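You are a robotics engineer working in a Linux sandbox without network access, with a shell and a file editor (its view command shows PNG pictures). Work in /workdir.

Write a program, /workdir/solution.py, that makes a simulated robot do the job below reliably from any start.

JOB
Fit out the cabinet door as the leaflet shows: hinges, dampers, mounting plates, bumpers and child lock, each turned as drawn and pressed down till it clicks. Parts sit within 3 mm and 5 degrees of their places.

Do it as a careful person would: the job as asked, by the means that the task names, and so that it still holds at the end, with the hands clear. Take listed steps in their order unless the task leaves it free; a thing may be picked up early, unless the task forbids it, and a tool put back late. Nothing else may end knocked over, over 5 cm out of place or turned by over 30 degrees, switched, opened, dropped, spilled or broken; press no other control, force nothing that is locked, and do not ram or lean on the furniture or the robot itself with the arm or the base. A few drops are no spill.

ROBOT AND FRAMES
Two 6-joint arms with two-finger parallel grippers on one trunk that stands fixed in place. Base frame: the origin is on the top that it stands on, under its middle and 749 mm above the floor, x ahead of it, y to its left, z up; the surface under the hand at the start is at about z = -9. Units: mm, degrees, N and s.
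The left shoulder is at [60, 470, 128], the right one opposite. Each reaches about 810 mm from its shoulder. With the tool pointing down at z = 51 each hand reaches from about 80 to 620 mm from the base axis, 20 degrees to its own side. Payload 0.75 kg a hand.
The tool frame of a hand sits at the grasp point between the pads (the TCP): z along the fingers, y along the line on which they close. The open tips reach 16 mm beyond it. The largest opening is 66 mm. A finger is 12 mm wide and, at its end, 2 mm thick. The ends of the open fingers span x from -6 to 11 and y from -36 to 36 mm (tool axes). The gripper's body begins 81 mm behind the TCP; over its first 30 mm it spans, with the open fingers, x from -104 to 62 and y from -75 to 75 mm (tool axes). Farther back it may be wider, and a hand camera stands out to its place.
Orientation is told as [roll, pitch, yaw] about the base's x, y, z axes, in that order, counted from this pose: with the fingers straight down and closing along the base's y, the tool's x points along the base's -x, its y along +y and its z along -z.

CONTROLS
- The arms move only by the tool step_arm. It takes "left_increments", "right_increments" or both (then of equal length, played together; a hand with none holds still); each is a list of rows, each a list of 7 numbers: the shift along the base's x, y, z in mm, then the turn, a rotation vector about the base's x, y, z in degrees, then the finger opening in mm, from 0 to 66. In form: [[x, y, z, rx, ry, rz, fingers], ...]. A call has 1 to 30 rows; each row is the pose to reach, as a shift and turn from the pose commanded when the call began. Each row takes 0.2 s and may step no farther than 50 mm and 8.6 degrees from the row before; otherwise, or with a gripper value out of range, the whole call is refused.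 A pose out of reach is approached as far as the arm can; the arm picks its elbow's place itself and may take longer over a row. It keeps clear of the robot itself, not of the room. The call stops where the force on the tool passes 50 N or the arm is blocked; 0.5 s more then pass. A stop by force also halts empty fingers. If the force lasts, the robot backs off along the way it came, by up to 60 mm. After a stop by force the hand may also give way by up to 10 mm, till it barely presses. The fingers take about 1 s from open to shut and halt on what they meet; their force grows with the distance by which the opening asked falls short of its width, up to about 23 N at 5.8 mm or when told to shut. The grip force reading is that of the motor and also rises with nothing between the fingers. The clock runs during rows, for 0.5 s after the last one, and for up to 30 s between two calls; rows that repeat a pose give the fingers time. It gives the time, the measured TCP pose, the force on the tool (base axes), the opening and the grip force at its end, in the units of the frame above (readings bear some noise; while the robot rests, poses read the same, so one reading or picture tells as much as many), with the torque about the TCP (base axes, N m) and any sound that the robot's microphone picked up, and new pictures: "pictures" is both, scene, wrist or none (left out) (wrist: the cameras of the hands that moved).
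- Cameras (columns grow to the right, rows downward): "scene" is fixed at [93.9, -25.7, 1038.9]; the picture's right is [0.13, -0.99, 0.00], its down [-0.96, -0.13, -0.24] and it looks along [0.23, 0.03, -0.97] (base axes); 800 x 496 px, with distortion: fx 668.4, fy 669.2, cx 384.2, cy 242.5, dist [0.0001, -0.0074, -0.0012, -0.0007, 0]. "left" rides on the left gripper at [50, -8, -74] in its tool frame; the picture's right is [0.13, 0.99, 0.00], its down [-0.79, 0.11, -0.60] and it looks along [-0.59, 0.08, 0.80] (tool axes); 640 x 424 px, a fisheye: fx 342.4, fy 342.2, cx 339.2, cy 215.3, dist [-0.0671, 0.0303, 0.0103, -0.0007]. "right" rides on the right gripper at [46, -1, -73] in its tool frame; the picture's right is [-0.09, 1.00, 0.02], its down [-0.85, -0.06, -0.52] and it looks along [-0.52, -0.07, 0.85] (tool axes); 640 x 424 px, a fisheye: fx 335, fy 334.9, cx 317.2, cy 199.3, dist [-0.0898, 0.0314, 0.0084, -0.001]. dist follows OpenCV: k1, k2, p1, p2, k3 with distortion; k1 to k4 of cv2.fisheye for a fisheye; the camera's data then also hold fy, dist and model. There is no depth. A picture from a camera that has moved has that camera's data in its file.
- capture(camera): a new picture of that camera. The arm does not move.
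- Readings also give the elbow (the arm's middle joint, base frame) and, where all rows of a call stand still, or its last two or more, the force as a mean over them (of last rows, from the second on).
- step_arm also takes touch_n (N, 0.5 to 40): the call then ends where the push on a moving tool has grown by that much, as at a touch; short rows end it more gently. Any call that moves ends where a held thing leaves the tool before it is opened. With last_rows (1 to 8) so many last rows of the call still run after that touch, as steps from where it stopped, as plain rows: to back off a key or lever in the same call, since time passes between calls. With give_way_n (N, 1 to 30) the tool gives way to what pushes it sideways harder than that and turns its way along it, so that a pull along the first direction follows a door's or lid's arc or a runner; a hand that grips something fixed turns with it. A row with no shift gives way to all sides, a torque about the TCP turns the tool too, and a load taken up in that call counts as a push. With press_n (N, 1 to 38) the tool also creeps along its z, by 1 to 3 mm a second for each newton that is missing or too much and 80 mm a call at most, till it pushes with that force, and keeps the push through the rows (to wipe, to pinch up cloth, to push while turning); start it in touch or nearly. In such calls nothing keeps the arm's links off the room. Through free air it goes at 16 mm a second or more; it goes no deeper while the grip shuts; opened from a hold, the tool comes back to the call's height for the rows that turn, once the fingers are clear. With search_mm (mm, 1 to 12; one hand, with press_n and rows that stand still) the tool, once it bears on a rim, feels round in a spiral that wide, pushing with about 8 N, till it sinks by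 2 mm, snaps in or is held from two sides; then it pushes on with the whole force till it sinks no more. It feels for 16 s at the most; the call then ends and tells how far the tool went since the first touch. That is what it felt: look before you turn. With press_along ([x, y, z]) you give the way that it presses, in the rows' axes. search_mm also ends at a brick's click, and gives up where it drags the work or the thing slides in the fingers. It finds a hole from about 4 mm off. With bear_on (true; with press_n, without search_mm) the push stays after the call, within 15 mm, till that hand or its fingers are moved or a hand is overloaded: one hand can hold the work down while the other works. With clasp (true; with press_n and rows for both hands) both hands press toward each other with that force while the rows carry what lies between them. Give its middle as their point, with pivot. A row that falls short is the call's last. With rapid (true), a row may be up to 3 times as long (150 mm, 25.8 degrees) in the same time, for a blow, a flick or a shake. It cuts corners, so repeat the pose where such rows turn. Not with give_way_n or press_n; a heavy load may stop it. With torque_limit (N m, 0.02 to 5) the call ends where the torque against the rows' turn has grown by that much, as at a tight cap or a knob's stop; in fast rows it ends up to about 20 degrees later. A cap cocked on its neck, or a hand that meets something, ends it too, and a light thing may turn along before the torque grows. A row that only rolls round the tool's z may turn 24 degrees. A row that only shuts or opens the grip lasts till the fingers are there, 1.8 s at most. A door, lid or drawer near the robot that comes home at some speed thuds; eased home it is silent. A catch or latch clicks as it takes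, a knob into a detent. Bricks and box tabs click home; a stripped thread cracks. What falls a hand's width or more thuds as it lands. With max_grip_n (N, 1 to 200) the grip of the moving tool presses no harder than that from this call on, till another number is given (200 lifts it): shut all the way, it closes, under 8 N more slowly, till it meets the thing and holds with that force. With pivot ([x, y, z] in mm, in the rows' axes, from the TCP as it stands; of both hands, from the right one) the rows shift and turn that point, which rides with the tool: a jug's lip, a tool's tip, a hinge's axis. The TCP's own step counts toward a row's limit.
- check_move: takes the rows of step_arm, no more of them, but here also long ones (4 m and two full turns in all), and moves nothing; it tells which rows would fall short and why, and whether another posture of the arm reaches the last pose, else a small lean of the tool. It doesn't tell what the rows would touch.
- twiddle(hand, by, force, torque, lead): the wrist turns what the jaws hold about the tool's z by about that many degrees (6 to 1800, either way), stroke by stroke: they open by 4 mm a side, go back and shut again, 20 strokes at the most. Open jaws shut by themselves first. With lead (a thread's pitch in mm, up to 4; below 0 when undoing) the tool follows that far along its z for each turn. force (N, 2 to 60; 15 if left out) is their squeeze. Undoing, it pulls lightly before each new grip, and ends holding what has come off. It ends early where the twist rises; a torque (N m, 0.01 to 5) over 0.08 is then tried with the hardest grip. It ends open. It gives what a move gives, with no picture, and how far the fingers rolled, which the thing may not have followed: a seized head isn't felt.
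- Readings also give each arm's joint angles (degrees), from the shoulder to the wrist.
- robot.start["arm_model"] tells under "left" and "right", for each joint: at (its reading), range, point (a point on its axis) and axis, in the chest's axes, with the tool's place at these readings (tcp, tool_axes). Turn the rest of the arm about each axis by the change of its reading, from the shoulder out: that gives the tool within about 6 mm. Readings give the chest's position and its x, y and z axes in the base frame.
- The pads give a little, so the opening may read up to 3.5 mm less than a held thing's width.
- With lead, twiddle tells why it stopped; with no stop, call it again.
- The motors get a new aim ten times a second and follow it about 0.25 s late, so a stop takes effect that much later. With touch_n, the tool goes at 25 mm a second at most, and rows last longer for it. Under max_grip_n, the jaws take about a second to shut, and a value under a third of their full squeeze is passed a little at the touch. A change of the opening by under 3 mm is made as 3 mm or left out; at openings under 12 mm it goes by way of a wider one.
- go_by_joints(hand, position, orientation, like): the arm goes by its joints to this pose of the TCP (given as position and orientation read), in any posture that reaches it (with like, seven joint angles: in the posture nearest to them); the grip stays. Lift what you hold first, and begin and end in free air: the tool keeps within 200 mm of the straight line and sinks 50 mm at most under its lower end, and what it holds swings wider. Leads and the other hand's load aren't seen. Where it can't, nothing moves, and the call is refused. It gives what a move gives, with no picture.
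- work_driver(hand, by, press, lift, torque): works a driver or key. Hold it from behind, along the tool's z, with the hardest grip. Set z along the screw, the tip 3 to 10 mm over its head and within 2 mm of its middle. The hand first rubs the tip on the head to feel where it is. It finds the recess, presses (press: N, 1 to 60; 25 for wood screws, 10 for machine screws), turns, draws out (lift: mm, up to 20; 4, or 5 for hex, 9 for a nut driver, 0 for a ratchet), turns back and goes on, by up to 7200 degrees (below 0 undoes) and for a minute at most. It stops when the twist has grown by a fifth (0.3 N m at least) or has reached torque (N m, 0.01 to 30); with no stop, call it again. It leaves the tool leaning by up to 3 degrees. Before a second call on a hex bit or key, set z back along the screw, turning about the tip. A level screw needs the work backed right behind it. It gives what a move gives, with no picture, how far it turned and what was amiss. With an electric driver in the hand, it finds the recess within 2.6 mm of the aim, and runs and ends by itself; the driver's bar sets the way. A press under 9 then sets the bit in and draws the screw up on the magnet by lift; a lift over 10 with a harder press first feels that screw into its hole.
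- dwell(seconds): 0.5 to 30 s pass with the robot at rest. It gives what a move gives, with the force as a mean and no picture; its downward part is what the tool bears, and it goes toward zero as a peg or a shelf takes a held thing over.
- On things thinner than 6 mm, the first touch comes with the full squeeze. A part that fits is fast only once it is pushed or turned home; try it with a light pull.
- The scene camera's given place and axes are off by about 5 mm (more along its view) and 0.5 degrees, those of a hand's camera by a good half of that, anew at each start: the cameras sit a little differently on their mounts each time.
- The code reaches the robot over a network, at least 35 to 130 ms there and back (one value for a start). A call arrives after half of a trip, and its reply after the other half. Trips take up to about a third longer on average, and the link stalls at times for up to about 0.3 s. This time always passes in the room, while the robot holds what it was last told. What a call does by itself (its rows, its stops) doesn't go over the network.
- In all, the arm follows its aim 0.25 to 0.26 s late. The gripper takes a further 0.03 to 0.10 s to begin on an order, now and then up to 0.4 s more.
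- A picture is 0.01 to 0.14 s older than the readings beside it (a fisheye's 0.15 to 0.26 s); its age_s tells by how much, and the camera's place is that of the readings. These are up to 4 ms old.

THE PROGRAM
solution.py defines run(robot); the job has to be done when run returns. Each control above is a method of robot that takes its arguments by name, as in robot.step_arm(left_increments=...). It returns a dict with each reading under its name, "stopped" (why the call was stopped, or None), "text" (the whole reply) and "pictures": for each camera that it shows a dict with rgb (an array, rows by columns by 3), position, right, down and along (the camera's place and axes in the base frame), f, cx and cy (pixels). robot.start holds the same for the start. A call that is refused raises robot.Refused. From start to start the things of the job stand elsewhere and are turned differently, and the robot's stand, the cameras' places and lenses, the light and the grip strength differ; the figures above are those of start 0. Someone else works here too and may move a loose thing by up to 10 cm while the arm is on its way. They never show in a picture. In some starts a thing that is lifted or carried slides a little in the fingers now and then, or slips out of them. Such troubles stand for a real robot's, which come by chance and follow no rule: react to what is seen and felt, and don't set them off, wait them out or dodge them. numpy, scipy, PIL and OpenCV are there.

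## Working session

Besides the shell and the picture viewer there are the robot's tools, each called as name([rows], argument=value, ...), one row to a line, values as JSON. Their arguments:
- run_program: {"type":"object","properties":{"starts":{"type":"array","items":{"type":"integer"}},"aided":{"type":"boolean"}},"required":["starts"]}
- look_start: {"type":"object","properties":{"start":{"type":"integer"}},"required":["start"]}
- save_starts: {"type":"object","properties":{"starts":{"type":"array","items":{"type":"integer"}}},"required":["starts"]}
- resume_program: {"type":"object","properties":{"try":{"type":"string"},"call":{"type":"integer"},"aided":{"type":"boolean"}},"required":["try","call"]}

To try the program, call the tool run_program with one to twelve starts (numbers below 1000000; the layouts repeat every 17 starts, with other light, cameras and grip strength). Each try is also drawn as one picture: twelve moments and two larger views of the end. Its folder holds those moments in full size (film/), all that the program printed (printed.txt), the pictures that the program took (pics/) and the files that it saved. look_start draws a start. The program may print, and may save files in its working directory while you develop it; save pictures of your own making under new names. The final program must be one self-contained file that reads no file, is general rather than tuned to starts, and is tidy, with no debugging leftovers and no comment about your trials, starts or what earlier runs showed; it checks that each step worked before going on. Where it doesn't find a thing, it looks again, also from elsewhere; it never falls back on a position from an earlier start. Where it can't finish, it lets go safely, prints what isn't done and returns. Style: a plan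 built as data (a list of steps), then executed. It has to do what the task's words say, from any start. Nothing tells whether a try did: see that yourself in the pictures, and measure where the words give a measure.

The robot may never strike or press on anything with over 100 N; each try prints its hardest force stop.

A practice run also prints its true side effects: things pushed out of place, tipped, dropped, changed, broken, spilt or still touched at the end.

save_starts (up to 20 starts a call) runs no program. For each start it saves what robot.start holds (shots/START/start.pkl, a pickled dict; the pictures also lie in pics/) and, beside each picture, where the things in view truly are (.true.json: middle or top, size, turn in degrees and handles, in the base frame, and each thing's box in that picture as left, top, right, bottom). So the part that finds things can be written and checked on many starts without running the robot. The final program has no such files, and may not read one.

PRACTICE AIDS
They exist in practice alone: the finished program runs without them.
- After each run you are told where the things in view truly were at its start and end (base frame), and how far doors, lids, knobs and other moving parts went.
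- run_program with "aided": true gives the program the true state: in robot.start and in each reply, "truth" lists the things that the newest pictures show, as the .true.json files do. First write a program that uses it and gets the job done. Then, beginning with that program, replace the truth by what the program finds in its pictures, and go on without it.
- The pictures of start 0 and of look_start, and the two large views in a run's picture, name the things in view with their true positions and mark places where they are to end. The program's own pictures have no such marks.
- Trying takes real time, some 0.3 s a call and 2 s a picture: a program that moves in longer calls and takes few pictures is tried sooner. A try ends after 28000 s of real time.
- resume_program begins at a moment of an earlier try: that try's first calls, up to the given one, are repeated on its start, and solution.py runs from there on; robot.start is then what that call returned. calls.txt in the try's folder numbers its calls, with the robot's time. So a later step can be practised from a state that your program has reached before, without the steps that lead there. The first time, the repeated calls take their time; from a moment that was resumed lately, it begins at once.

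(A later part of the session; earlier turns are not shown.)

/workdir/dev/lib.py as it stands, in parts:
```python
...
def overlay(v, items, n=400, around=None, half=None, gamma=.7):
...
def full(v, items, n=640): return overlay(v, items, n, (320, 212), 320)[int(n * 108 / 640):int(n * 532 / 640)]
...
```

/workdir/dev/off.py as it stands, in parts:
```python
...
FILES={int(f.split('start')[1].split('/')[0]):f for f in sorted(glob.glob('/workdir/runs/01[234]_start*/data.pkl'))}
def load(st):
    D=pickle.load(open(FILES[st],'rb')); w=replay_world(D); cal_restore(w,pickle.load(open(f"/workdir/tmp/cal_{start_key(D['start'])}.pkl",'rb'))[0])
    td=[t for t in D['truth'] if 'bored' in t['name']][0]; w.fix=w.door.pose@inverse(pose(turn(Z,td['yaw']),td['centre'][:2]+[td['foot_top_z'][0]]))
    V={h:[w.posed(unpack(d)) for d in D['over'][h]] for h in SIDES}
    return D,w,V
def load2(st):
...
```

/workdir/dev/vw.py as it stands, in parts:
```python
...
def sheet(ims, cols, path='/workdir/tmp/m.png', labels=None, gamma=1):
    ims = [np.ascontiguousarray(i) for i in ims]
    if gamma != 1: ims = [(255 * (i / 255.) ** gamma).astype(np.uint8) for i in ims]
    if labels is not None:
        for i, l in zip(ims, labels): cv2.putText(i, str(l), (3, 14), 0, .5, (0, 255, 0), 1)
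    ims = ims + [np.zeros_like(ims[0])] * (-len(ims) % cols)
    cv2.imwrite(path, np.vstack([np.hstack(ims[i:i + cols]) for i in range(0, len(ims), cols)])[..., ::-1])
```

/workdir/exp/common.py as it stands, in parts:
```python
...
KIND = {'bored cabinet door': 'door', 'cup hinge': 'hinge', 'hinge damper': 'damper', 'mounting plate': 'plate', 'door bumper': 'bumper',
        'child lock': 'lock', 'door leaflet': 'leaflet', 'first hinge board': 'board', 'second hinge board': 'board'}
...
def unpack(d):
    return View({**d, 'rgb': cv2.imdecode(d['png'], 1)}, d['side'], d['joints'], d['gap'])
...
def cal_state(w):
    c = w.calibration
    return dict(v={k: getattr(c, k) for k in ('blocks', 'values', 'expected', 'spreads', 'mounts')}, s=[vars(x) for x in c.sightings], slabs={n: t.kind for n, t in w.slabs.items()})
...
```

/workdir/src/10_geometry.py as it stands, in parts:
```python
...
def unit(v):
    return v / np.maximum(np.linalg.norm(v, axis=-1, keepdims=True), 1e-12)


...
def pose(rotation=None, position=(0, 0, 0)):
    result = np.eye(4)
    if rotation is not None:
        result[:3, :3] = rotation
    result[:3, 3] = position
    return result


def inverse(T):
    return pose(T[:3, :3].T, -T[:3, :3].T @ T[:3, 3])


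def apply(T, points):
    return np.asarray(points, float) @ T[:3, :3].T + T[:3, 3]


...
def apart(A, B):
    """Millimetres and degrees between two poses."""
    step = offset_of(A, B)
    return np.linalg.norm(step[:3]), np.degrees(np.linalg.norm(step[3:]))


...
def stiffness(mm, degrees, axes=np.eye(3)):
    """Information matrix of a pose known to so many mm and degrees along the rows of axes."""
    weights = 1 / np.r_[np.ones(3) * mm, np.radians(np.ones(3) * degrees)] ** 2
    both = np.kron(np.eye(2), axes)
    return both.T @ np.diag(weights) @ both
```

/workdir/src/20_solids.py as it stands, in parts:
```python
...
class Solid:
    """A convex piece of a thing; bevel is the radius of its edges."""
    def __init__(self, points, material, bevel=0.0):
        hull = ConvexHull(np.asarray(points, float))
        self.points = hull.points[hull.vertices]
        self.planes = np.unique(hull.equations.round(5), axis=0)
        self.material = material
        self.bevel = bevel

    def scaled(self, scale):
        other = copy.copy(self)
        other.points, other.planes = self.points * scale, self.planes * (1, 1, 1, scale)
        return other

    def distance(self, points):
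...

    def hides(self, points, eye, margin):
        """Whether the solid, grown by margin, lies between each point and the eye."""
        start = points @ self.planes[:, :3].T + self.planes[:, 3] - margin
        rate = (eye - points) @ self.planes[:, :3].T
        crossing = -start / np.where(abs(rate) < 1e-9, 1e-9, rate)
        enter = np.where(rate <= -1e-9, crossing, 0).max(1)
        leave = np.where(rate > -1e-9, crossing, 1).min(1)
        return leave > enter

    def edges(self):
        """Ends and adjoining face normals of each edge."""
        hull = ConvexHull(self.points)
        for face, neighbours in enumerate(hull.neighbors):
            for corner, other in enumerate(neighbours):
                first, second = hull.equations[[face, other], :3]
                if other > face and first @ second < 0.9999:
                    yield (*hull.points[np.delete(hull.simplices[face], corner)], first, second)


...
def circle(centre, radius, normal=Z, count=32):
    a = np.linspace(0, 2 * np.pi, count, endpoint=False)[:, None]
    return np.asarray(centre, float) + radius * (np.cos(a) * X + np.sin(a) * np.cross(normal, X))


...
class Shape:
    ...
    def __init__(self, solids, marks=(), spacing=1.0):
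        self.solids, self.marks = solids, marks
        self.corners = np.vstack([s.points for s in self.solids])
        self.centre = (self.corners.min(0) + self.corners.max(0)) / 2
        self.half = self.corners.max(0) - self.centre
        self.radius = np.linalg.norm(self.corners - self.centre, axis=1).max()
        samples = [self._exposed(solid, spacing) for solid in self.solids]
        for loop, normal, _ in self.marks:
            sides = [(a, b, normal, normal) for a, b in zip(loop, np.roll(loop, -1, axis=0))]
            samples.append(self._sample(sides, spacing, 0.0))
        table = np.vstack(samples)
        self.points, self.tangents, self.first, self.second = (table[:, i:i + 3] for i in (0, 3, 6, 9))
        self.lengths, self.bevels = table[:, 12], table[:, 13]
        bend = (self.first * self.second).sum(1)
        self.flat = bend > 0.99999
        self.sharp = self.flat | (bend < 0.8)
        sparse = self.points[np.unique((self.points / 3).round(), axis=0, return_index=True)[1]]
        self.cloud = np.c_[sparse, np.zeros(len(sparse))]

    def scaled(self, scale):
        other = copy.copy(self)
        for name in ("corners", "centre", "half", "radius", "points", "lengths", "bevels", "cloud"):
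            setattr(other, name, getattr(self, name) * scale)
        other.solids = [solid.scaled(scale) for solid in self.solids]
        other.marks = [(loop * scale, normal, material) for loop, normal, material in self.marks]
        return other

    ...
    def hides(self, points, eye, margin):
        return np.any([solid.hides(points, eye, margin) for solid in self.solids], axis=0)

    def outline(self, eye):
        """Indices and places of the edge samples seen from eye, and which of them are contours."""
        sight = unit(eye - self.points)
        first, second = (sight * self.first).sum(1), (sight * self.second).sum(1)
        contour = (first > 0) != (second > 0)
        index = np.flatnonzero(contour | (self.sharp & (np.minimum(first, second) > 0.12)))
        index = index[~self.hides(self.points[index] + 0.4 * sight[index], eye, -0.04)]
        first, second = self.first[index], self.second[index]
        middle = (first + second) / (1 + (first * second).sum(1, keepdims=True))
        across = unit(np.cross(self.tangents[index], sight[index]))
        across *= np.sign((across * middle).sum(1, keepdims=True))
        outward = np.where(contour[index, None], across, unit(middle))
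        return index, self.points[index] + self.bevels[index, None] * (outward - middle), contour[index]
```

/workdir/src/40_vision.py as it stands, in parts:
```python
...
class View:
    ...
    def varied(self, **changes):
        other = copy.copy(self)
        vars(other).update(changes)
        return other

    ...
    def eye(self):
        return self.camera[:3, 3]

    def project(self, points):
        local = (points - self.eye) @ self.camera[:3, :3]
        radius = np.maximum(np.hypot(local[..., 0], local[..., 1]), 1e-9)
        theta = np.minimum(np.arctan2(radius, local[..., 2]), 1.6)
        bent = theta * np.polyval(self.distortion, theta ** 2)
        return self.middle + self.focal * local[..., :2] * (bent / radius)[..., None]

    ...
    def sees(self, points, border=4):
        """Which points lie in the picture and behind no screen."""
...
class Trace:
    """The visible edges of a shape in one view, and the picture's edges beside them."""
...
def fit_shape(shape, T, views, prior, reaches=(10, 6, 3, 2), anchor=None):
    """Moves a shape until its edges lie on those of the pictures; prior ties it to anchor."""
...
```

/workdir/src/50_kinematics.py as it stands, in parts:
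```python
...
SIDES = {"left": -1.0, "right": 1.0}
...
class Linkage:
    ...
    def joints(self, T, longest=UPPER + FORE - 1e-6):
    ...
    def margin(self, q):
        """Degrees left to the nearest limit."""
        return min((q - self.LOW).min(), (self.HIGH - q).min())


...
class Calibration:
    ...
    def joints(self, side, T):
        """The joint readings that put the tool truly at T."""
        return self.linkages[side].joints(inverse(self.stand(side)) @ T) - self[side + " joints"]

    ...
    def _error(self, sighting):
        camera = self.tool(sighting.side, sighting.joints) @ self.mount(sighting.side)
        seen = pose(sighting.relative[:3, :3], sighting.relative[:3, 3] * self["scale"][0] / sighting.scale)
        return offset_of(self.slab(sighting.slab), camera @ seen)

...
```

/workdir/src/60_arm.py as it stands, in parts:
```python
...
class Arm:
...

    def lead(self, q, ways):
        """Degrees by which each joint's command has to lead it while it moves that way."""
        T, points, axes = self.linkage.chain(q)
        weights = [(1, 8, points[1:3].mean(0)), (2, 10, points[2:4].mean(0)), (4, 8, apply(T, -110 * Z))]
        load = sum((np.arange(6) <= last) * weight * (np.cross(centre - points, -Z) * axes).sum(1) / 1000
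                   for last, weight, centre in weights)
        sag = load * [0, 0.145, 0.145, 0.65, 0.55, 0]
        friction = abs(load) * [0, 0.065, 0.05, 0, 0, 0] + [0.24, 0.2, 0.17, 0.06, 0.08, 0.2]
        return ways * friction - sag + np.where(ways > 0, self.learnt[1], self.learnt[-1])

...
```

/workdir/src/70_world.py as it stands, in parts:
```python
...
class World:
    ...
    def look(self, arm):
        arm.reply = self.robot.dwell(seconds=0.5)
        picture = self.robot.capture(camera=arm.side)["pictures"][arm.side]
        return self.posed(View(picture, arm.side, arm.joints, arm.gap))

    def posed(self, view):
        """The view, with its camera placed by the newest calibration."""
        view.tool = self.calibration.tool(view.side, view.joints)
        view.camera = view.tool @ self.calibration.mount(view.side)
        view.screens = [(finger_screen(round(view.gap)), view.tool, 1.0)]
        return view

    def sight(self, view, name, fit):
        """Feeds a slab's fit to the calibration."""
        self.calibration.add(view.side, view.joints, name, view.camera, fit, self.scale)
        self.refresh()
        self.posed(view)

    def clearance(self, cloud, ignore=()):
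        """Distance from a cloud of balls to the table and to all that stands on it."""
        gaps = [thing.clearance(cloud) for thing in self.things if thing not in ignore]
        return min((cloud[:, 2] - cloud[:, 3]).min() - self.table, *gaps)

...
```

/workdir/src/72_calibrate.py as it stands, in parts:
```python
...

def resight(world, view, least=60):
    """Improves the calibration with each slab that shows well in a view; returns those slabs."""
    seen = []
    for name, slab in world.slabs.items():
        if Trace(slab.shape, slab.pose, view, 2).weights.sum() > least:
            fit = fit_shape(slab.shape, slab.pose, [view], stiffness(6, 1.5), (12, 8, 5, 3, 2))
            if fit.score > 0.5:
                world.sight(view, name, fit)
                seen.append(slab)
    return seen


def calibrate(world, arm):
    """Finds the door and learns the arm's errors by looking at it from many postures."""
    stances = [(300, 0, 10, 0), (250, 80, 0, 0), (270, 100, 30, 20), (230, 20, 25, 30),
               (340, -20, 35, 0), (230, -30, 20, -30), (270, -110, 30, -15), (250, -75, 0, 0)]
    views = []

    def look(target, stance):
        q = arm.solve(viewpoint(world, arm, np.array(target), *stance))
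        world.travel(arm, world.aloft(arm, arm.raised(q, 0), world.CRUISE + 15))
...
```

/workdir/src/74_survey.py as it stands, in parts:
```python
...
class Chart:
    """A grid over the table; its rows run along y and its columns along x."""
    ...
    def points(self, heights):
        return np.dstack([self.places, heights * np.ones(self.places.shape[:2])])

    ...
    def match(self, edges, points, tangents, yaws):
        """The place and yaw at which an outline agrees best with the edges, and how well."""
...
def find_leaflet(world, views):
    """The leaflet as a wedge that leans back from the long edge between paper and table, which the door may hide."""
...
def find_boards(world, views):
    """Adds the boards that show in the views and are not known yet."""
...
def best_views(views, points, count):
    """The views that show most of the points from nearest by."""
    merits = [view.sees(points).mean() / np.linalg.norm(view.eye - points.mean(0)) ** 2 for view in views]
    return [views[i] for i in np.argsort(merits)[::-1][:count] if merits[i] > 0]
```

```bash
cd /workdir && python3 - <<'E'
s=open('src/72_calibrate.py').read()
a=s.index('def resight'); b=s.index('def calibrate')
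s=s[:a]+'''def resight(world, view):
    """Improves the calibration with each slab that shows well in a view."""
    for name, slab in world.slabs.items():
        views = [world.screened(view, slab)]
        if Trace(slab.shape, slab.pose, views[0], 2).weights.sum() > 60:
            fit = fit_shape(slab.shape, slab.pose, views, stiffness((1, 1, 0.2), (0.05, 0.05, 0.15)), (8, 5, 3))
            fit = fit_shape(slab.shape, fit.pose, views, stiffness(6, 1.5), (2, 2))
            if fit.score > 0.5:
                world.sight(view, name, fit)


'''+s[b:]
open('src/72_calibrate.py','w').write(s)
s=open('src/70_world.py').read()
s=s.replace('''    def sight(self, view''','''    def screened(self, view, *exposed):
        """The view with all the known things but these as screens."""
        things = [thing for thing in self.things if thing not in exposed]
        return view.varied(screens=view.screens + [(thing.shape, thing.pose, 0.3) for thing in things])

    def sight(self, view''')
open('src/70_world.py','w').write(s)
s=open('src/20_solids.py').read()
s=s.replace('''        return np.any([solid.hides(points, eye, margin) for solid in self.solids], axis=0)
''','''        hidden = np.linalg.norm(np.cross(self.centre - eye, unit(points - eye)), axis=1) < self.radius + 1
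        if hidden.any():
            hidden[hidden] = np.any([solid.hides(points[hidden], eye, margin) for solid in self.solids], axis=0)
        return hidden
''')
open('src/20_solids.py','w').write(s)
E
cd dev && cat > b1.py <<'E'
from off import *
def quality(w,A):
    n=d=0
    for v in map(w.posed,A):
        for s in w.slabs.values():
            t=Trace(s.shape,s.pose,w.screened(v,s),2)
            if len(t.points): n+=t.weights@t.match(0*t.weights,2.)[1]; d+=t.weights.sum()
    return n/d
for st in (map(int,sys.argv[1:]) if sys.argv[1:] else FILES):
    D,w,V=load(st); C=[w.posed(unpack(d)) for h in SIDES for d in D['cal'][h]]; t0=time.time()
    L=find_leaflet(w,C); w.fixtures.append(L)
    A=V['left']+V['right']; find_boards(w,A); t1=time.time(); n0=len(w.calibration.sightings); q=[quality(w,A)]; c=w.calibration; P=[]
    for rep in range(2):
        old=c.sightings[n0:]
        for v in A:
            c.sightings=[s for s in c.sightings if s.joints is not v.joints]; resight(w,w.posed(v))
        q.append(quality(w,A)); P.append(np.percentile([c._error(x)@x.information@c._error(x) for x in c.sightings],[50,90,100]))
    print(st,n0,len(c.sightings),*P,np.round(q,3).tolist(),'%.3f'%quality(w,C),'%.4f'%w.scale,'%.1fs %.1fs'%(t1-t0,time.time()-t1))
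    pickle.dump((cal_state(w),L.pose,L.shape.solids[0].points),open(f'/workdir/tmp/cal2_{st}.pkl','wb'))
E
export OMP_NUM_THREADS=1 OPENBLAS_NUM_THREADS=1; python3 b1.py 7 102 103 104 105 106 107 108 110 > /tmp/a.txt & python3 b1.py 111 112 113 114 115 116 117 118; wait; cat /tmp/a.txt
```

```text
   left board [0.6  0.73 0.61 0.61] [317.12 332.44  -8.96] -74.6
   right board [0.53 0.66] [ 353.73 -230.68   -8.6 ] -75.5
111 16 59 [ 3.02 12.8  40.94] [ 3.02 12.96 41.07] [0.744, 0.761, 0.761] 0.809 1.0042 8.7s 6.8s
   right board [0.56 0.58 0.53 0.63] [ 250.3  -230.32    0.28] -91.5
   left board [0.52 0.66] [280.74 312.07   0.49] -92.3
112 16 51 [ 3.22 16.7  63.74] [ 3.22 17.24 63.46] [0.737, 0.748, 0.748] 0.789 0.9487 7.9s 5.6s
   left board [0.54 0.66 0.55 0.55] [313.35 314.27  -8.89] -97.2
   right board [0.5  0.62] [ 282.95 -246.32   -8.76] -107.1
113 16 60 [ 3.18 14.51 50.53] [ 3.23 14.64 49.51] [0.737, 0.745, 0.745] 0.795 1.0220 8.1s 6.7s
   right board [0.6  0.62 0.57 0.68] [ 360.66 -222.91   -5.61] -85.1
   left board [0.62 0.69] [286.73 343.48  -5.34] -88.4
114 16 61 [ 2.72  7.74 52.8 ] [ 2.73  7.79 56.  ] [0.756, 0.77, 0.77] 0.820 1.0107 7.5s 6.9s
   right board [0.56 0.58 0.54 0.66] [ 405.73 -170.27   -1.51] -78.8
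   left board [0.58 0.69] [328.02 372.63  -1.6 ] -90.6
115 16 61 [ 5.18 17.94 65.89] [ 5.18 17.35 66.01] [0.709, 0.745, 0.745] 0.788 1.0378 8.2s 6.7s
   right board [0.6  0.7  0.57 0.77] [ 280.69 -238.95   -1.44] -82.4
   left board [0.57 0.73] [351.28 315.    -1.63] -20.9
116 16 56 [ 2.62  8.99 26.71] [ 2.74  8.73 27.1 ] [0.794, 0.811, 0.811] 0.812 1.0068 8.1s 6.4s
   left board [0.5  0.63 0.51 0.52] [308.39 283.59  -8.85] -87.4
   right board [0.47 0.65] [ 348.25 -241.09   -8.36] -85.8
117 16 58 [  4.39  12.4  105.45] [  4.28  16.61 111.6 ] [0.722, 0.721, 0.72] 0.801 1.0687 8.1s 6.5s
   left board [0.61 0.74 0.62 0.61] [306.78 329.12   0.37] -82.3
   right board [0.59 0.73] [ 285.65 -221.21    1.45] -82.4
118 16 59 [ 3.01 11.61 30.35] [ 3.07 11.33 30.31] [0.768, 0.784, 0.784] 0.812 0.9907 8.0s 6.7s
   left board [0.52 0.72 0.53 0.6 ] [311.31 309.06 -10.47] -85.3
   right board [0.53 0.61] [ 377.92 -230.55  -10.14] -83.4
7 16 61 [ 3.59 12.24 37.55] [ 3.78 11.17 37.87] [0.737, 0.75, 0.749] 0.792 1.0657 8.7s 7.0s
   left board [0.51 0.67 0.53 0.54] [324.87 352.38  -9.42] -103.4
   right board [0.47 0.61] [ 371.41 -238.42   -9.01] -90.1
102 16 62 [ 3.65 20.22 66.84] [ 3.57 20.59 66.52] [0.724, 0.753, 0.753] 0.812 1.0442 8.0s 6.8s
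   left board [0.58 0.69 0.59 0.59] [295.39 339.76  -6.83] -97.5
   right board [0.54 0.63] [ 308.6  -200.45   -6.54] -102.7
103 16 55 [  2.71  15.86 242.84] [  2.71  16.52 241.96] [0.714, 0.733, 0.733] 0.771 0.9444 7.5s 6.2s
   left board [0.53 0.64 0.53 0.54] [314.93 256.85 -10.63] -102.0
   right board [0.54 0.65] [ 287.98 -301.51  -10.28] -91.6
104 16 56 [  3.56  12.84 102.32] [  3.59  12.89 100.79] [0.729, 0.749, 0.749] 0.793 1.0154 7.8s 6.2s
   left board [0.51 0.65 0.52 0.53] [324.28 304.55  -7.37] -103.6
   right board [0.56 0.7 ] [ 289.5  -231.42   -6.93] -84.0
105 16 63 [ 3.07 20.93 62.06] [ 3.1  20.79 60.78] [0.756, 0.768, 0.768] 0.791 1.0107 8.2s 7.0s
   left board [0.49 0.61 0.5  0.51] [266.96 267.01  -6.98] -90.9
   right board [0.44 0.57] [ 306.16 -281.45   -6.55] -90.2
106 16 56 [  3.88  15.06 140.71] [  3.89  15.3  140.69] [0.684, 0.692, 0.692] 0.766 0.9703 8.0s 6.5s
   left board [0.59 0.74 0.61 0.62] [402.89 351.38  -7.16] -82.8
   right board [0.53 0.66] [ 359.35 -237.57   -7.1 ] -92.5
107 16 59 [ 3.18 22.7  61.19] [ 3.17 20.8  61.45] [0.732, 0.754, 0.754] 0.797 1.0714 8.1s 6.8s
   left board [0.54 0.66 0.55 0.55] [345.76 353.7   -7.54] -84.6
   right board [0.46 0.58] [ 398.4  -194.04   -7.3 ] -84.5
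108 16 62 [  5.04  38.12 249.13] [  5.05  37.77 246.68] [0.666, 0.681, 0.681] 0.705 1.0074 7.5s 7.0s
   left board [0.55 0.68 0.56 0.57] [331.18 368.08  -7.85] -89.7
   right board [0.47 0.6 ] [ 346.38 -229.04   -7.25] -96.6
110 16 61 [ 3.98 15.46 59.2 ] [ 4.29 15.19 58.89] [0.726, 0.741, 0.74] 0.785 1.0587 8.0s 6.7s
```

```bash
cd /workdir/dev && sed -i '/#D$/d' ../src/74_survey.py && cat > b5.py <<'E'
from off import *
D,w,A=load2(int(sys.argv[1])); c=w.calibration
for i,x in enumerate(c.sightings):
    e=c._error(x); E=e@x.information@e
    if E>20: print(i,x.side,x.slab,x.joints.round(),e*[1,1,1,57,57,57],int(E))
for k in c.blocks: print(k,c[k])
C=[w.posed(unpack(d)) for h in SIDES for d in D['cal'][h]]
sheet([full(v,[(s.shape,s.pose) for s in w.slabs.values()]) for v in (C[0],C[3],C[8],C[11],A[14],A[15])],3)
E
python3 b5.py 108
```

```text
9 right door 8 [ 57.  49.  29.  -0. 102. -83.] [-2.24 -1.7  -0.38  0.17  0.1   0.18] 93
11 right door 8 [ 38.  30.  68.  39.  74. -57.] [ 0.88  0.95 -0.14  0.32  0.05 -0.12] 20
15 right door 8 [ 63.  49.  27.  -0. 103.  78.] [-0.6  -0.77 -0.49  0.05 -0.21  0.05] 27
16 left door 8 [ 70.  44.  28.   1. 116.   1.] [-0.14 -0.61  1.17 -0.39 -0.45 -0.44] 45
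29 left left board 9 [ 54.  -3. 101.   1.  90.   1.] [ 0.17 -1.14  1.88 -0.36 -0.37 -0.24] 31
32 left left board 9 [ 26.  -3. 100.   1.  90.   1.] [ 0.04  0.33 -1.24  0.96  0.26  0.32] 35
43 right left board 9 [ 71.  45.  26.  -4. 119.  -1.] [ 6.02 -3.41  4.09  0.01 -0.26 -0.36] 110
45 right door 8 [ 48.  44.  28.  -4. 118.  -1.] [-4.72 -1.88 -1.07 -0.08 -0.11  0.51] 246
46 right door 8 [ 26.  46.  24.  -4. 120.  -1.] [-0.54 -3.68  1.66 -1.15  0.56  1.08] 39
56 right right board 10 [ 27.  -4. 101.  -4.  93.  -1.] [-1.02  0.46 -1.2   0.4   1.14  0.01] 45
57 right right board 10 [ -1.  -3. 101.  -3.  92.  -1.] [-4.76  0.48 -4.6  -0.24  1.39  0.06] 37
left joints [-0.18 -0.16  0.09 -1.16 -1.82 -0.73]
left stand [-0.05  0.85  0.36  0.    0.  ]
left mount [-0.01  0.    0.09  0.    0.    0.  ]
right joints [-0.6   0.06 -0.43  3.31 -3.74  1.5 ]
right stand [-0.02 -0.83 -0.32  0.01  0.  ]
right mount [ 0.08  0.12 -0.22 -0.    0.    0.  ]
table [-6.8]
scale [1.01]
door 8 [359.24  88.99 -81.24]
left board 9 [345.75 353.63 -84.61]
right board 10 [ 397.81 -194.02  -84.52]
```

View /workdir/tmp/m.png

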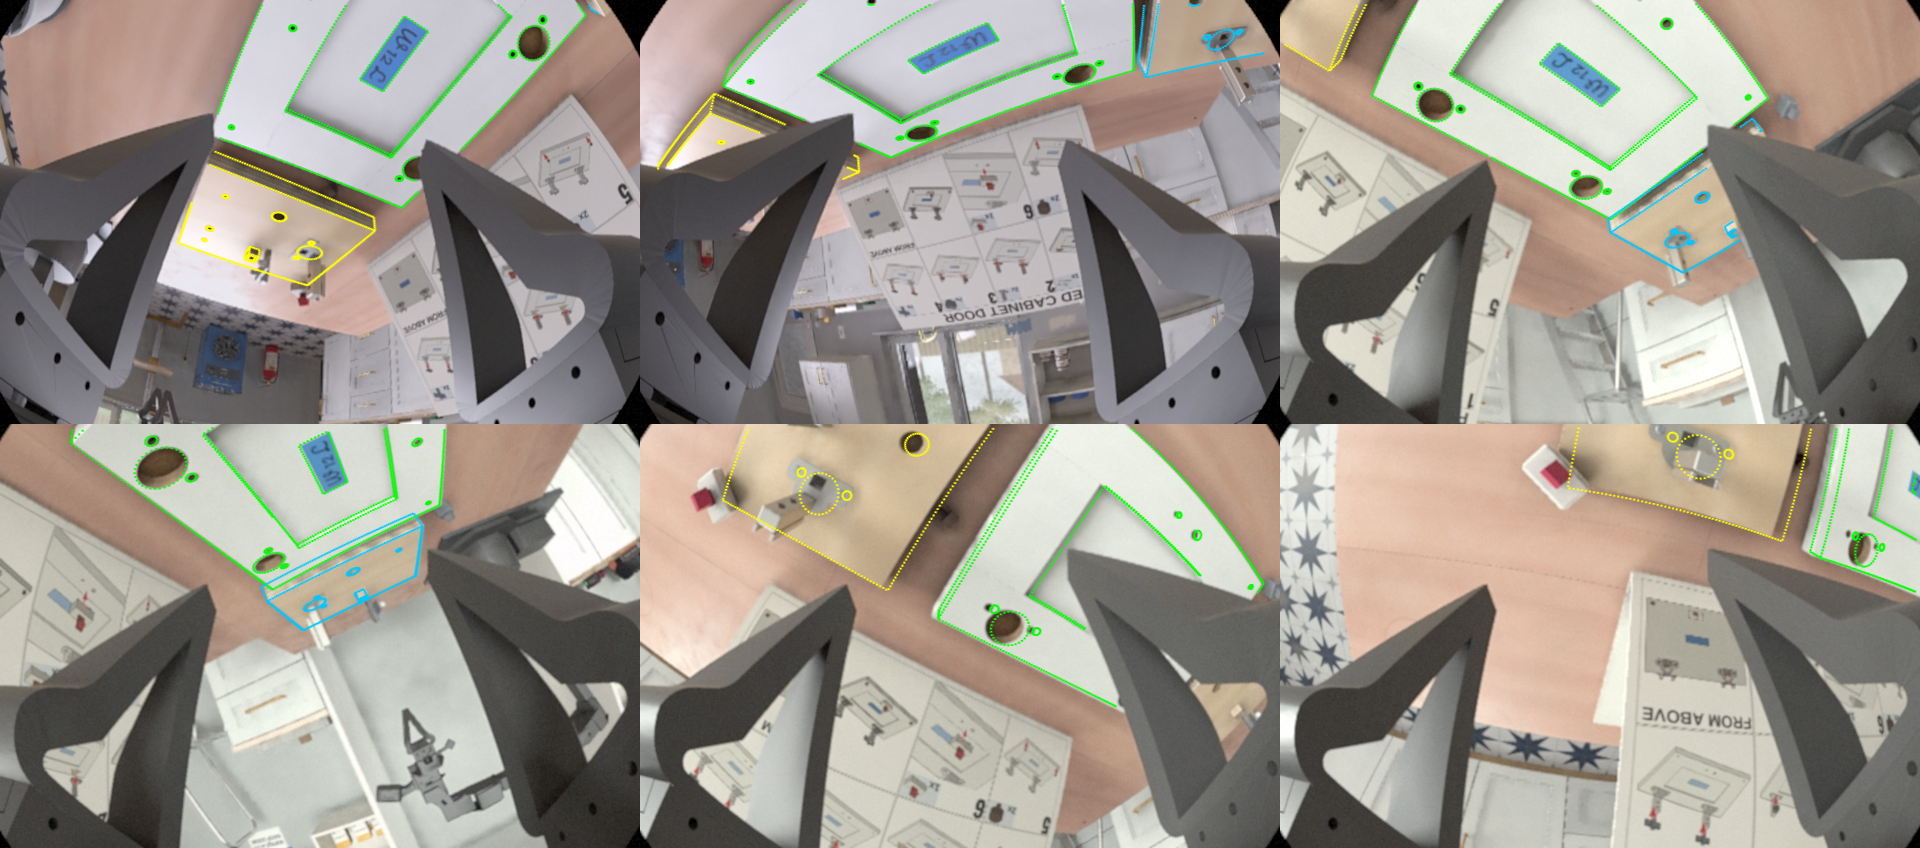

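```bash
cd /workdir && python3 - <<'E'
s=open('src/70_world.py').read()
s=s.replace('''        arm.reply = self.robot.dwell(seconds=0.5)
''','''        arm.settle()
''')
open('src/70_world.py','w').write(s)
s=open('src/60_arm.py').read()
s=s.replace('''    def lead(self''','''    def settle(self):
        """Lets the arm's swinging die down."""
        for _ in range(5):
            before, self.reply = self.tool, self.robot.dwell(seconds=0.5)
            if apart(before, self.tool)[0] < 0.6:
                return

    def lead(self''')
open('src/60_arm.py','w').write(s)
E
cd dev && cat > v1.py <<'E'
from off import *
ims=[];lab=[]
for st in FILES:
    D,w,A=load2(st)
    for t in D['truth']:
        if KIND[t['name']]==sys.argv[1]:
            c=apply(w.fix,t['centre']); P=c+np.array(list(itertools.product((-5,5),(-5,5),(0,5))))
            for v in best_views([w.screened(v) for v in A],P,3):
                ims.append(overlay(v,[],128,v.project(c),32)); lab.append(st)
sheet(ims,15,labels=lab)
E
python3 v1.py bumper
```

```text
(no output)
```

View /workdir/tmp/m.png

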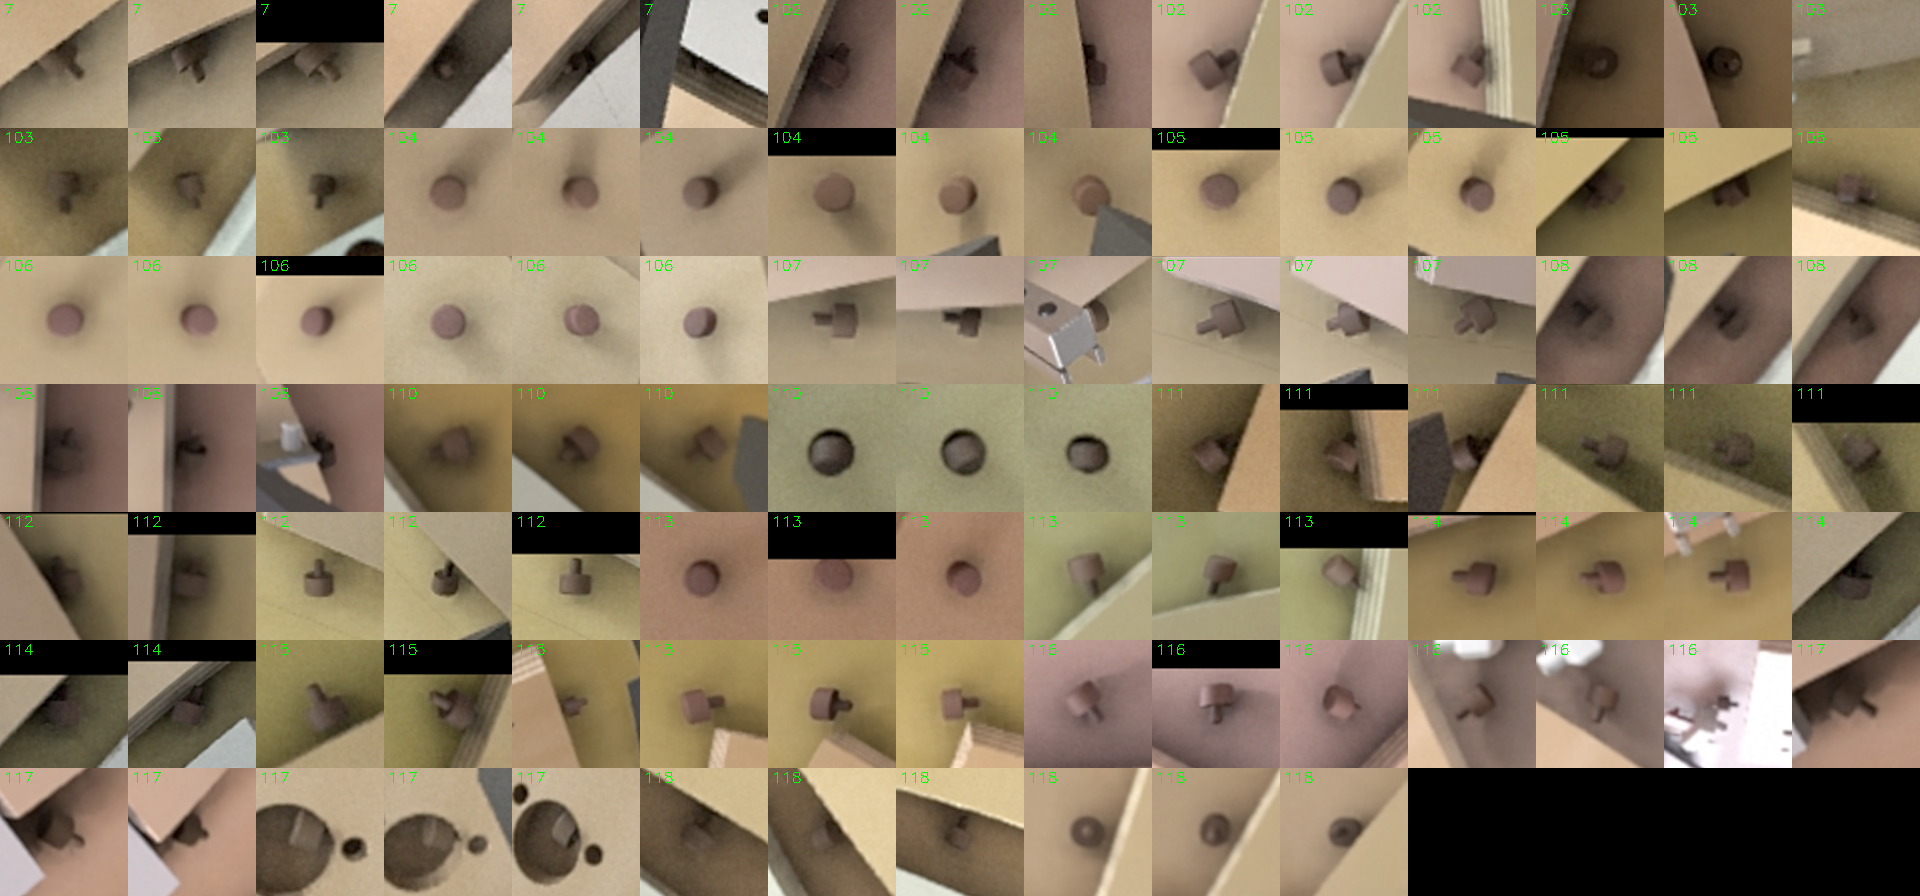

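```bash
cd /workdir && python3 - <<'E'
s=open('src/20_solids.py').read()
a=s.index('    def hides(self, points, eye, margin):\n        """Whether the solid'); b=s.index('    def edges(self)')
s=s[:a]+'''    def cast(self, eye, rays, margin=0.0):
        """How far each unit ray runs from the eye till it meets the solid, grown by margin."""
        depths = np.full(len(rays), np.inf)
        way = self.centre - eye
        near = np.flatnonzero(way @ way - (rays @ way) ** 2 < (self.radius + 2 * abs(margin)) ** 2)
        if len(near):
            rate = self.planes[:, :3] @ rays[near].T
            crossing = (margin - self.planes[:, :3] @ eye - self.planes[:, 3])[:, None] / np.where(rate == 0, 1e-9, rate)
            enter, leave = np.where(rate < 0, crossing, 0).max(0), np.where(rate < 0, np.inf, crossing).min(0)
            depths[near] = np.where(leave > enter, enter, np.inf)
        return depths

'''+s[b:]
s=s.replace('''        self.material = material
        self.bevel = bevel
''','''        self.material, self.bevel = material, bevel
        self.centre = (self.points.min(0) + self.points.max(0)) / 2
        self.radius = np.linalg.norm(self.points - self.centre, axis=1).max()
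''')
s=s.replace('''        other.points, other.planes = self.points * scale, self.planes * (1, 1, 1, scale)
''','''        other.points, other.planes = self.points * scale, self.planes * (1, 1, 1, scale)
        other.centre, other.radius = self.centre * scale, self.radius * scale
''')
s=s.replace('''        self.solids, self.marks = solids, marks
''','''        self.solids = solids
        self.marks = [Solid(np.vstack([loop, loop + 0.05 * normal]), material) for loop, normal, material in marks]
''').replace("for loop, normal, _ in self.marks:","for loop, normal, _ in marks:")
s=s.replace("other.marks = [(loop * scale, normal, material) for loop, normal, material in self.marks]","other.marks = [mark.scaled(scale) for mark in self.marks]")
a=s.index('    def hides(self, points, eye, margin):\n        hidden'); b=s.index('    def outline')
s=s[:a]+'''    def hides(self, points, eye, margin):
        """Whether the shape, grown by margin, lies between each point and the eye."""
        ranges = np.linalg.norm(points - eye, axis=1)
        rays = (points - eye) / ranges[:, None]
        return np.min([solid.cast(eye, rays, margin) for solid in self.solids], axis=0) < ranges

    def cast(self, eye, rays):
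        """The depth and the material that each ray meets."""
        pieces = self.solids + self.marks
        depths = np.array([piece.cast(eye, rays) for piece in pieces])
        return depths.min(0), np.array([piece.material for piece in pieces])[depths.argmin(0)]

'''+s[b:]
open('src/20_solids.py','w').write(s)
E
cat > src/76_parts.py <<'E'
# ---------------------------------------------------------------- finding the parts

def plain_pixels(world, view):
    """The pixels in which only a bare, level face should show."""
    rays = view.rays(np.mgrid[:view.rgb.shape[0]:2, :view.rgb.shape[1]:2][::-1].reshape(2, -1).T)
    depths = (world.table - view.eye[2]) / np.minimum(rays[:, 2], -1e-3)
    plain = rays[:, 2] < -0.6
    for thing in world.things:
        back = inverse(thing.pose)
        depth, material = thing.shape.cast(apply(back, view.eye), rays @ back[:3, :3].T)
        bare = np.isin(material, ("white", "wood")) & (thing in world.slabs.values())
        plain, depths = plain & (bare | (depth > depths)), np.minimum(depth, depths)
    points = view.eye + rays * depths[:, None]
    heights = points[:, 2].reshape(view.rgb[::2, ::2].shape[:2])
    level = cv2.morphologyEx(heights, cv2.MORPH_GRADIENT, np.ones((3, 3))) < 0.2
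    plain = (plain & view.sees(points)).reshape(heights.shape) & level
    return cv2.erode(plain.astype(np.float32), np.ones((3, 3)))


def odd_spots(world, views):
    """Places, most striking first, where all views show detail on a face that should be bare."""
    chart = Chart()
    points = chart.points(world.floor(chart.places) + 6).reshape(-1, 3)
    total, count = np.zeros((2, len(points)))
    for view in views:
        image = cv2.GaussianBlur(np.log(view.smooth + 10), (0, 0), 1.0)[::2, ::2]
        image += 1.5 * (image - image.mean(2, keepdims=True))
        detail = np.minimum(np.linalg.norm(cv2.Laplacian(image, -1, ksize=3), axis=2), 1.5)
        plain = plain_pixels(world, view)
        maps = cv2.GaussianBlur(np.dstack([detail * plain, plain]), (0, 0), 2.5)
        index = np.flatnonzero(unit(view.eye - points)[:, 2] > 0.65)
        index = index[world.screened(view).sees(points[index])]
        column, row = (view.project(points[index]) / 2).round().astype(int).T
        detail, share = maps[row, column].T
        weight = share * (250 / np.linalg.norm(view.eye - points[index], axis=1)) ** 4
        total[index] += weight * np.log(0.03 + detail / (share + 1e-3))
        count[index] += weight
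    usual = np.median(total[count > 0.3] / count[count > 0.3])
    oddness = ((total - usual * count) / (count + 0.15)).reshape(chart.places.shape[:2])
    rings = [cv2.circle(np.zeros((2 * r + 1, 2 * r + 1), np.uint8), (r, r), r, 1) for r in (7, 11, 16, 24)]
    merit = oddness - np.maximum(np.min([cv2.dilate(oddness, ring) for ring in rings], axis=0), 0)
    peaks = np.flatnonzero((oddness == cv2.dilate(oddness, np.ones((15, 15)))) & (merit > 0.1))
    peaks = peaks[np.argsort(-merit.flat[peaks])]
    return points[peaks], merit.flat[peaks], oddness


E
python3 - <<'E'
s=open('/workdir/src/70_world.py').read()
s=s.replace('''    def clearance(self, cloud, ignore''','''    def floor(self, places):
        """The height of the table or slab at each place."""
        heights = np.full(np.shape(places)[:-1], self.table)
        for slab in self.slabs.values():
            local = (np.asarray(places)[..., :2] - slab.pose[:2, 3]) @ slab.pose[:2, :2]
            for solid in slab.shape.solids:
                low, high = solid.points.min(0), solid.points.max(0)
                inside = ((local > low[:2]) & (local < high[:2])).all(-1)
                heights = np.maximum(heights, self.table + high[2] * inside)
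        return heights

    def clearance(self, cloud, ignore''')
open('/workdir/src/70_world.py','w').write(s)
E
cd dev && cat > v2.py <<'E'
from off import *
ims=[];lab=[]
for st in (map(int,sys.argv[1:]) if sys.argv[1:] else FILES):
    D,w,A=load2(st); t0=time.time(); P,M,O=odd_spots(w,A); T=[t for t in D['truth'] if KIND[t['name']] in ('hinge','damper','plate','bumper','lock')]
    C=apply(w.fix,[t['centre'] for t in T]); d=np.linalg.norm(P[:,None,:2]-C[:,:2],axis=2); out=[]; hit=set()
    for i in range(len(P)):
        j=d[i].argmin(); ok=d[i,j]<max(T[j]['size'])/2+4
        out.append((KIND[T[j]['name']][0].upper()+'%d:'%d[i,j] if ok else '')+'%.2f'%M[i]); hit|={j} if ok else set()
    print(st,'%.1fs'%(time.time()-t0),' '.join(out[:24]),'MISSED',[T[j]['name'] for j in range(9) if j not in hit])
    ims.append(np.dstack([np.clip(O.T[::-1,::-1]*100+30,0,255).astype(np.uint8)]*3)); lab.append(st)
sheet(ims[:9],3,labels=lab)
E
python3 v2.py
```

```text
7 2.6s L3:1.52 1.33 B2:1.21 1.17 1.13 1.03 1.02 0.92 D8:0.89 B2:0.86 P6:0.81 0.74 0.72 P16:0.69 0.64 D14:0.57 0.56 0.50 0.47 P12:0.47 H19:0.43 0.38 0.34 0.33 MISSED []
102 2.4s L1:1.94 B0:1.82 1.50 D9:1.35 B3:1.34 D15:1.29 1.24 1.21 1.19 D14:1.18 1.15 1.07 1.04 1.00 0.99 D11:0.96 0.88 0.85 0.83 0.68 0.67 0.57 P9:0.54 0.54 MISSED ['cup hinge']
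103 2.3s B1:1.48 D7:1.38 1.11 B4:1.03 L11:0.96 0.96 0.91 0.88 0.88 0.86 0.85 0.82 0.77 0.77 0.72 P11:0.71 0.69 0.69 0.61 D2:0.59 P9:0.44 0.42 L22:0.39 0.37 MISSED []
104 2.4s B4:1.72 B4:1.69 D9:1.42 L3:1.30 D10:1.28 1.27 1.23 1.02 0.98 P13:0.94 0.85 0.83 0.82 0.74 0.74 0.73 0.73 P20:0.71 P7:0.67 0.56 0.55 0.54 0.51 0.50 MISSED []
105 2.4s B3:1.72 1.40 1.35 B0:1.24 1.24 1.17 1.14 1.10 D6:0.92 0.90 0.84 0.83 0.80 0.79 0.59 0.55 0.49 P8:0.46 0.44 L8:0.39 0.37 P10:0.36 D6:0.33 0.33 MISSED []
106 2.4s D9:1.86 B4:1.81 D11:1.74 B3:1.63 D8:1.58 1.22 1.12 1.12 1.08 L9:1.04 1.00 0.86 0.83 0.81 0.79 0.69 0.68 0.64 0.64 0.60 0.55 0.42 P6:0.42 P11:0.38 MISSED []
107 2.4s 1.72 B3:1.57 1.49 D14:1.49 1.42 B0:1.36 1.33 1.28 1.18 D10:1.15 1.11 0.99 0.95 0.78 0.76 P8:0.60 0.56 0.50 H32:0.49 0.47 0.46 P16:0.46 0.43 P26:0.41 MISSED []
108 2.5s D5:1.80 D9:1.44 1.39 1.38 L2:1.31 1.21 1.19 1.17 P9:1.12 1.05 B3:1.02 0.93 0.90 0.83 0.78 0.76 0.67 P8:0.66 0.62 B3:0.53 0.48 L25:0.47 0.42 H16:0.41 MISSED []
110 2.7s D10:1.65 D9:1.41 B2:1.28 1.27 1.26 1.12 1.08 1.00 0.96 0.95 0.94 0.94 B8:0.76 0.74 0.71 0.69 0.60 L12:0.59 P12:0.59 0.54 P10:0.46 P6:0.42 0.40 0.38 MISSED []
111 2.5s D11:1.13 B7:1.01 D7:0.98 B2:0.96 0.91 0.90 P8:0.90 0.86 0.83 P3:0.80 0.76 0.75 0.74 0.66 L9:0.62 0.57 0.55 0.54 0.48 0.47 0.44 0.40 0.39 P23:0.39 MISSED []
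112 2.4s D9:1.75 B2:1.62 L1:1.48 B3:1.41 1.22 P10:1.19 0.99 0.94 0.90 0.80 0.79 0.78 0.73 0.72 D10:0.64 0.64 0.59 0.57 0.55 0.51 0.41 H18:0.41 P8:0.41 0.39 MISSED []
113 2.5s B2:1.58 B7:1.42 D11:1.23 1.12 D9:1.01 0.85 0.85 0.80 0.68 0.66 0.64 0.64 0.57 L2:0.54 0.53 0.52 0.50 H20:0.47 0.43 0.40 0.40 P13:0.32 0.29 0.28 MISSED []
114 2.5s L11:1.62 D10:1.62 B3:1.47 D11:1.23 P14:1.15 1.09 1.03 B1:1.00 1.00 0.99 0.90 0.90 0.90 0.88 0.80 0.76 0.72 0.70 P7:0.62 P11:0.56 0.40 0.34 H17:0.34 0.29 MISSED []
115 2.3s D12:1.75 1.63 B2:1.60 1.33 1.27 B3:1.27 1.17 D12:1.13 0.97 0.91 0.89 0.88 0.86 0.83 0.80 0.79 0.76 L11:0.63 P11:0.56 P7:0.55 0.49 0.45 0.42 H18:0.42 MISSED []
116 2.5s B3:1.41 D9:1.36 1.33 1.28 1.26 1.14 1.09 1.07 0.93 0.91 P7:0.84 0.82 0.79 0.78 0.76 0.70 0.51 0.49 P21:0.46 0.43 P11:0.42 0.42 0.41 0.36 MISSED []
117 2.6s D4:1.63 B2:1.63 1.36 L3:1.33 P10:1.26 1.13 1.10 1.09 D10:1.04 1.04 0.96 0.93 0.91 0.91 0.72 0.72 P11:0.71 0.65 0.62 0.56 0.53 0.44 0.40 H23:0.39 MISSED []
118 2.5s D6:2.03 L2:1.97 B0:1.89 1.62 1.26 1.25 1.16 1.11 D8:1.10 1.01 0.97 0.90 B1:0.89 P6:0.84 0.83 0.80 0.77 0.66 0.60 0.53 0.52 P17:0.50 P10:0.47 0.44 MISSED []
```

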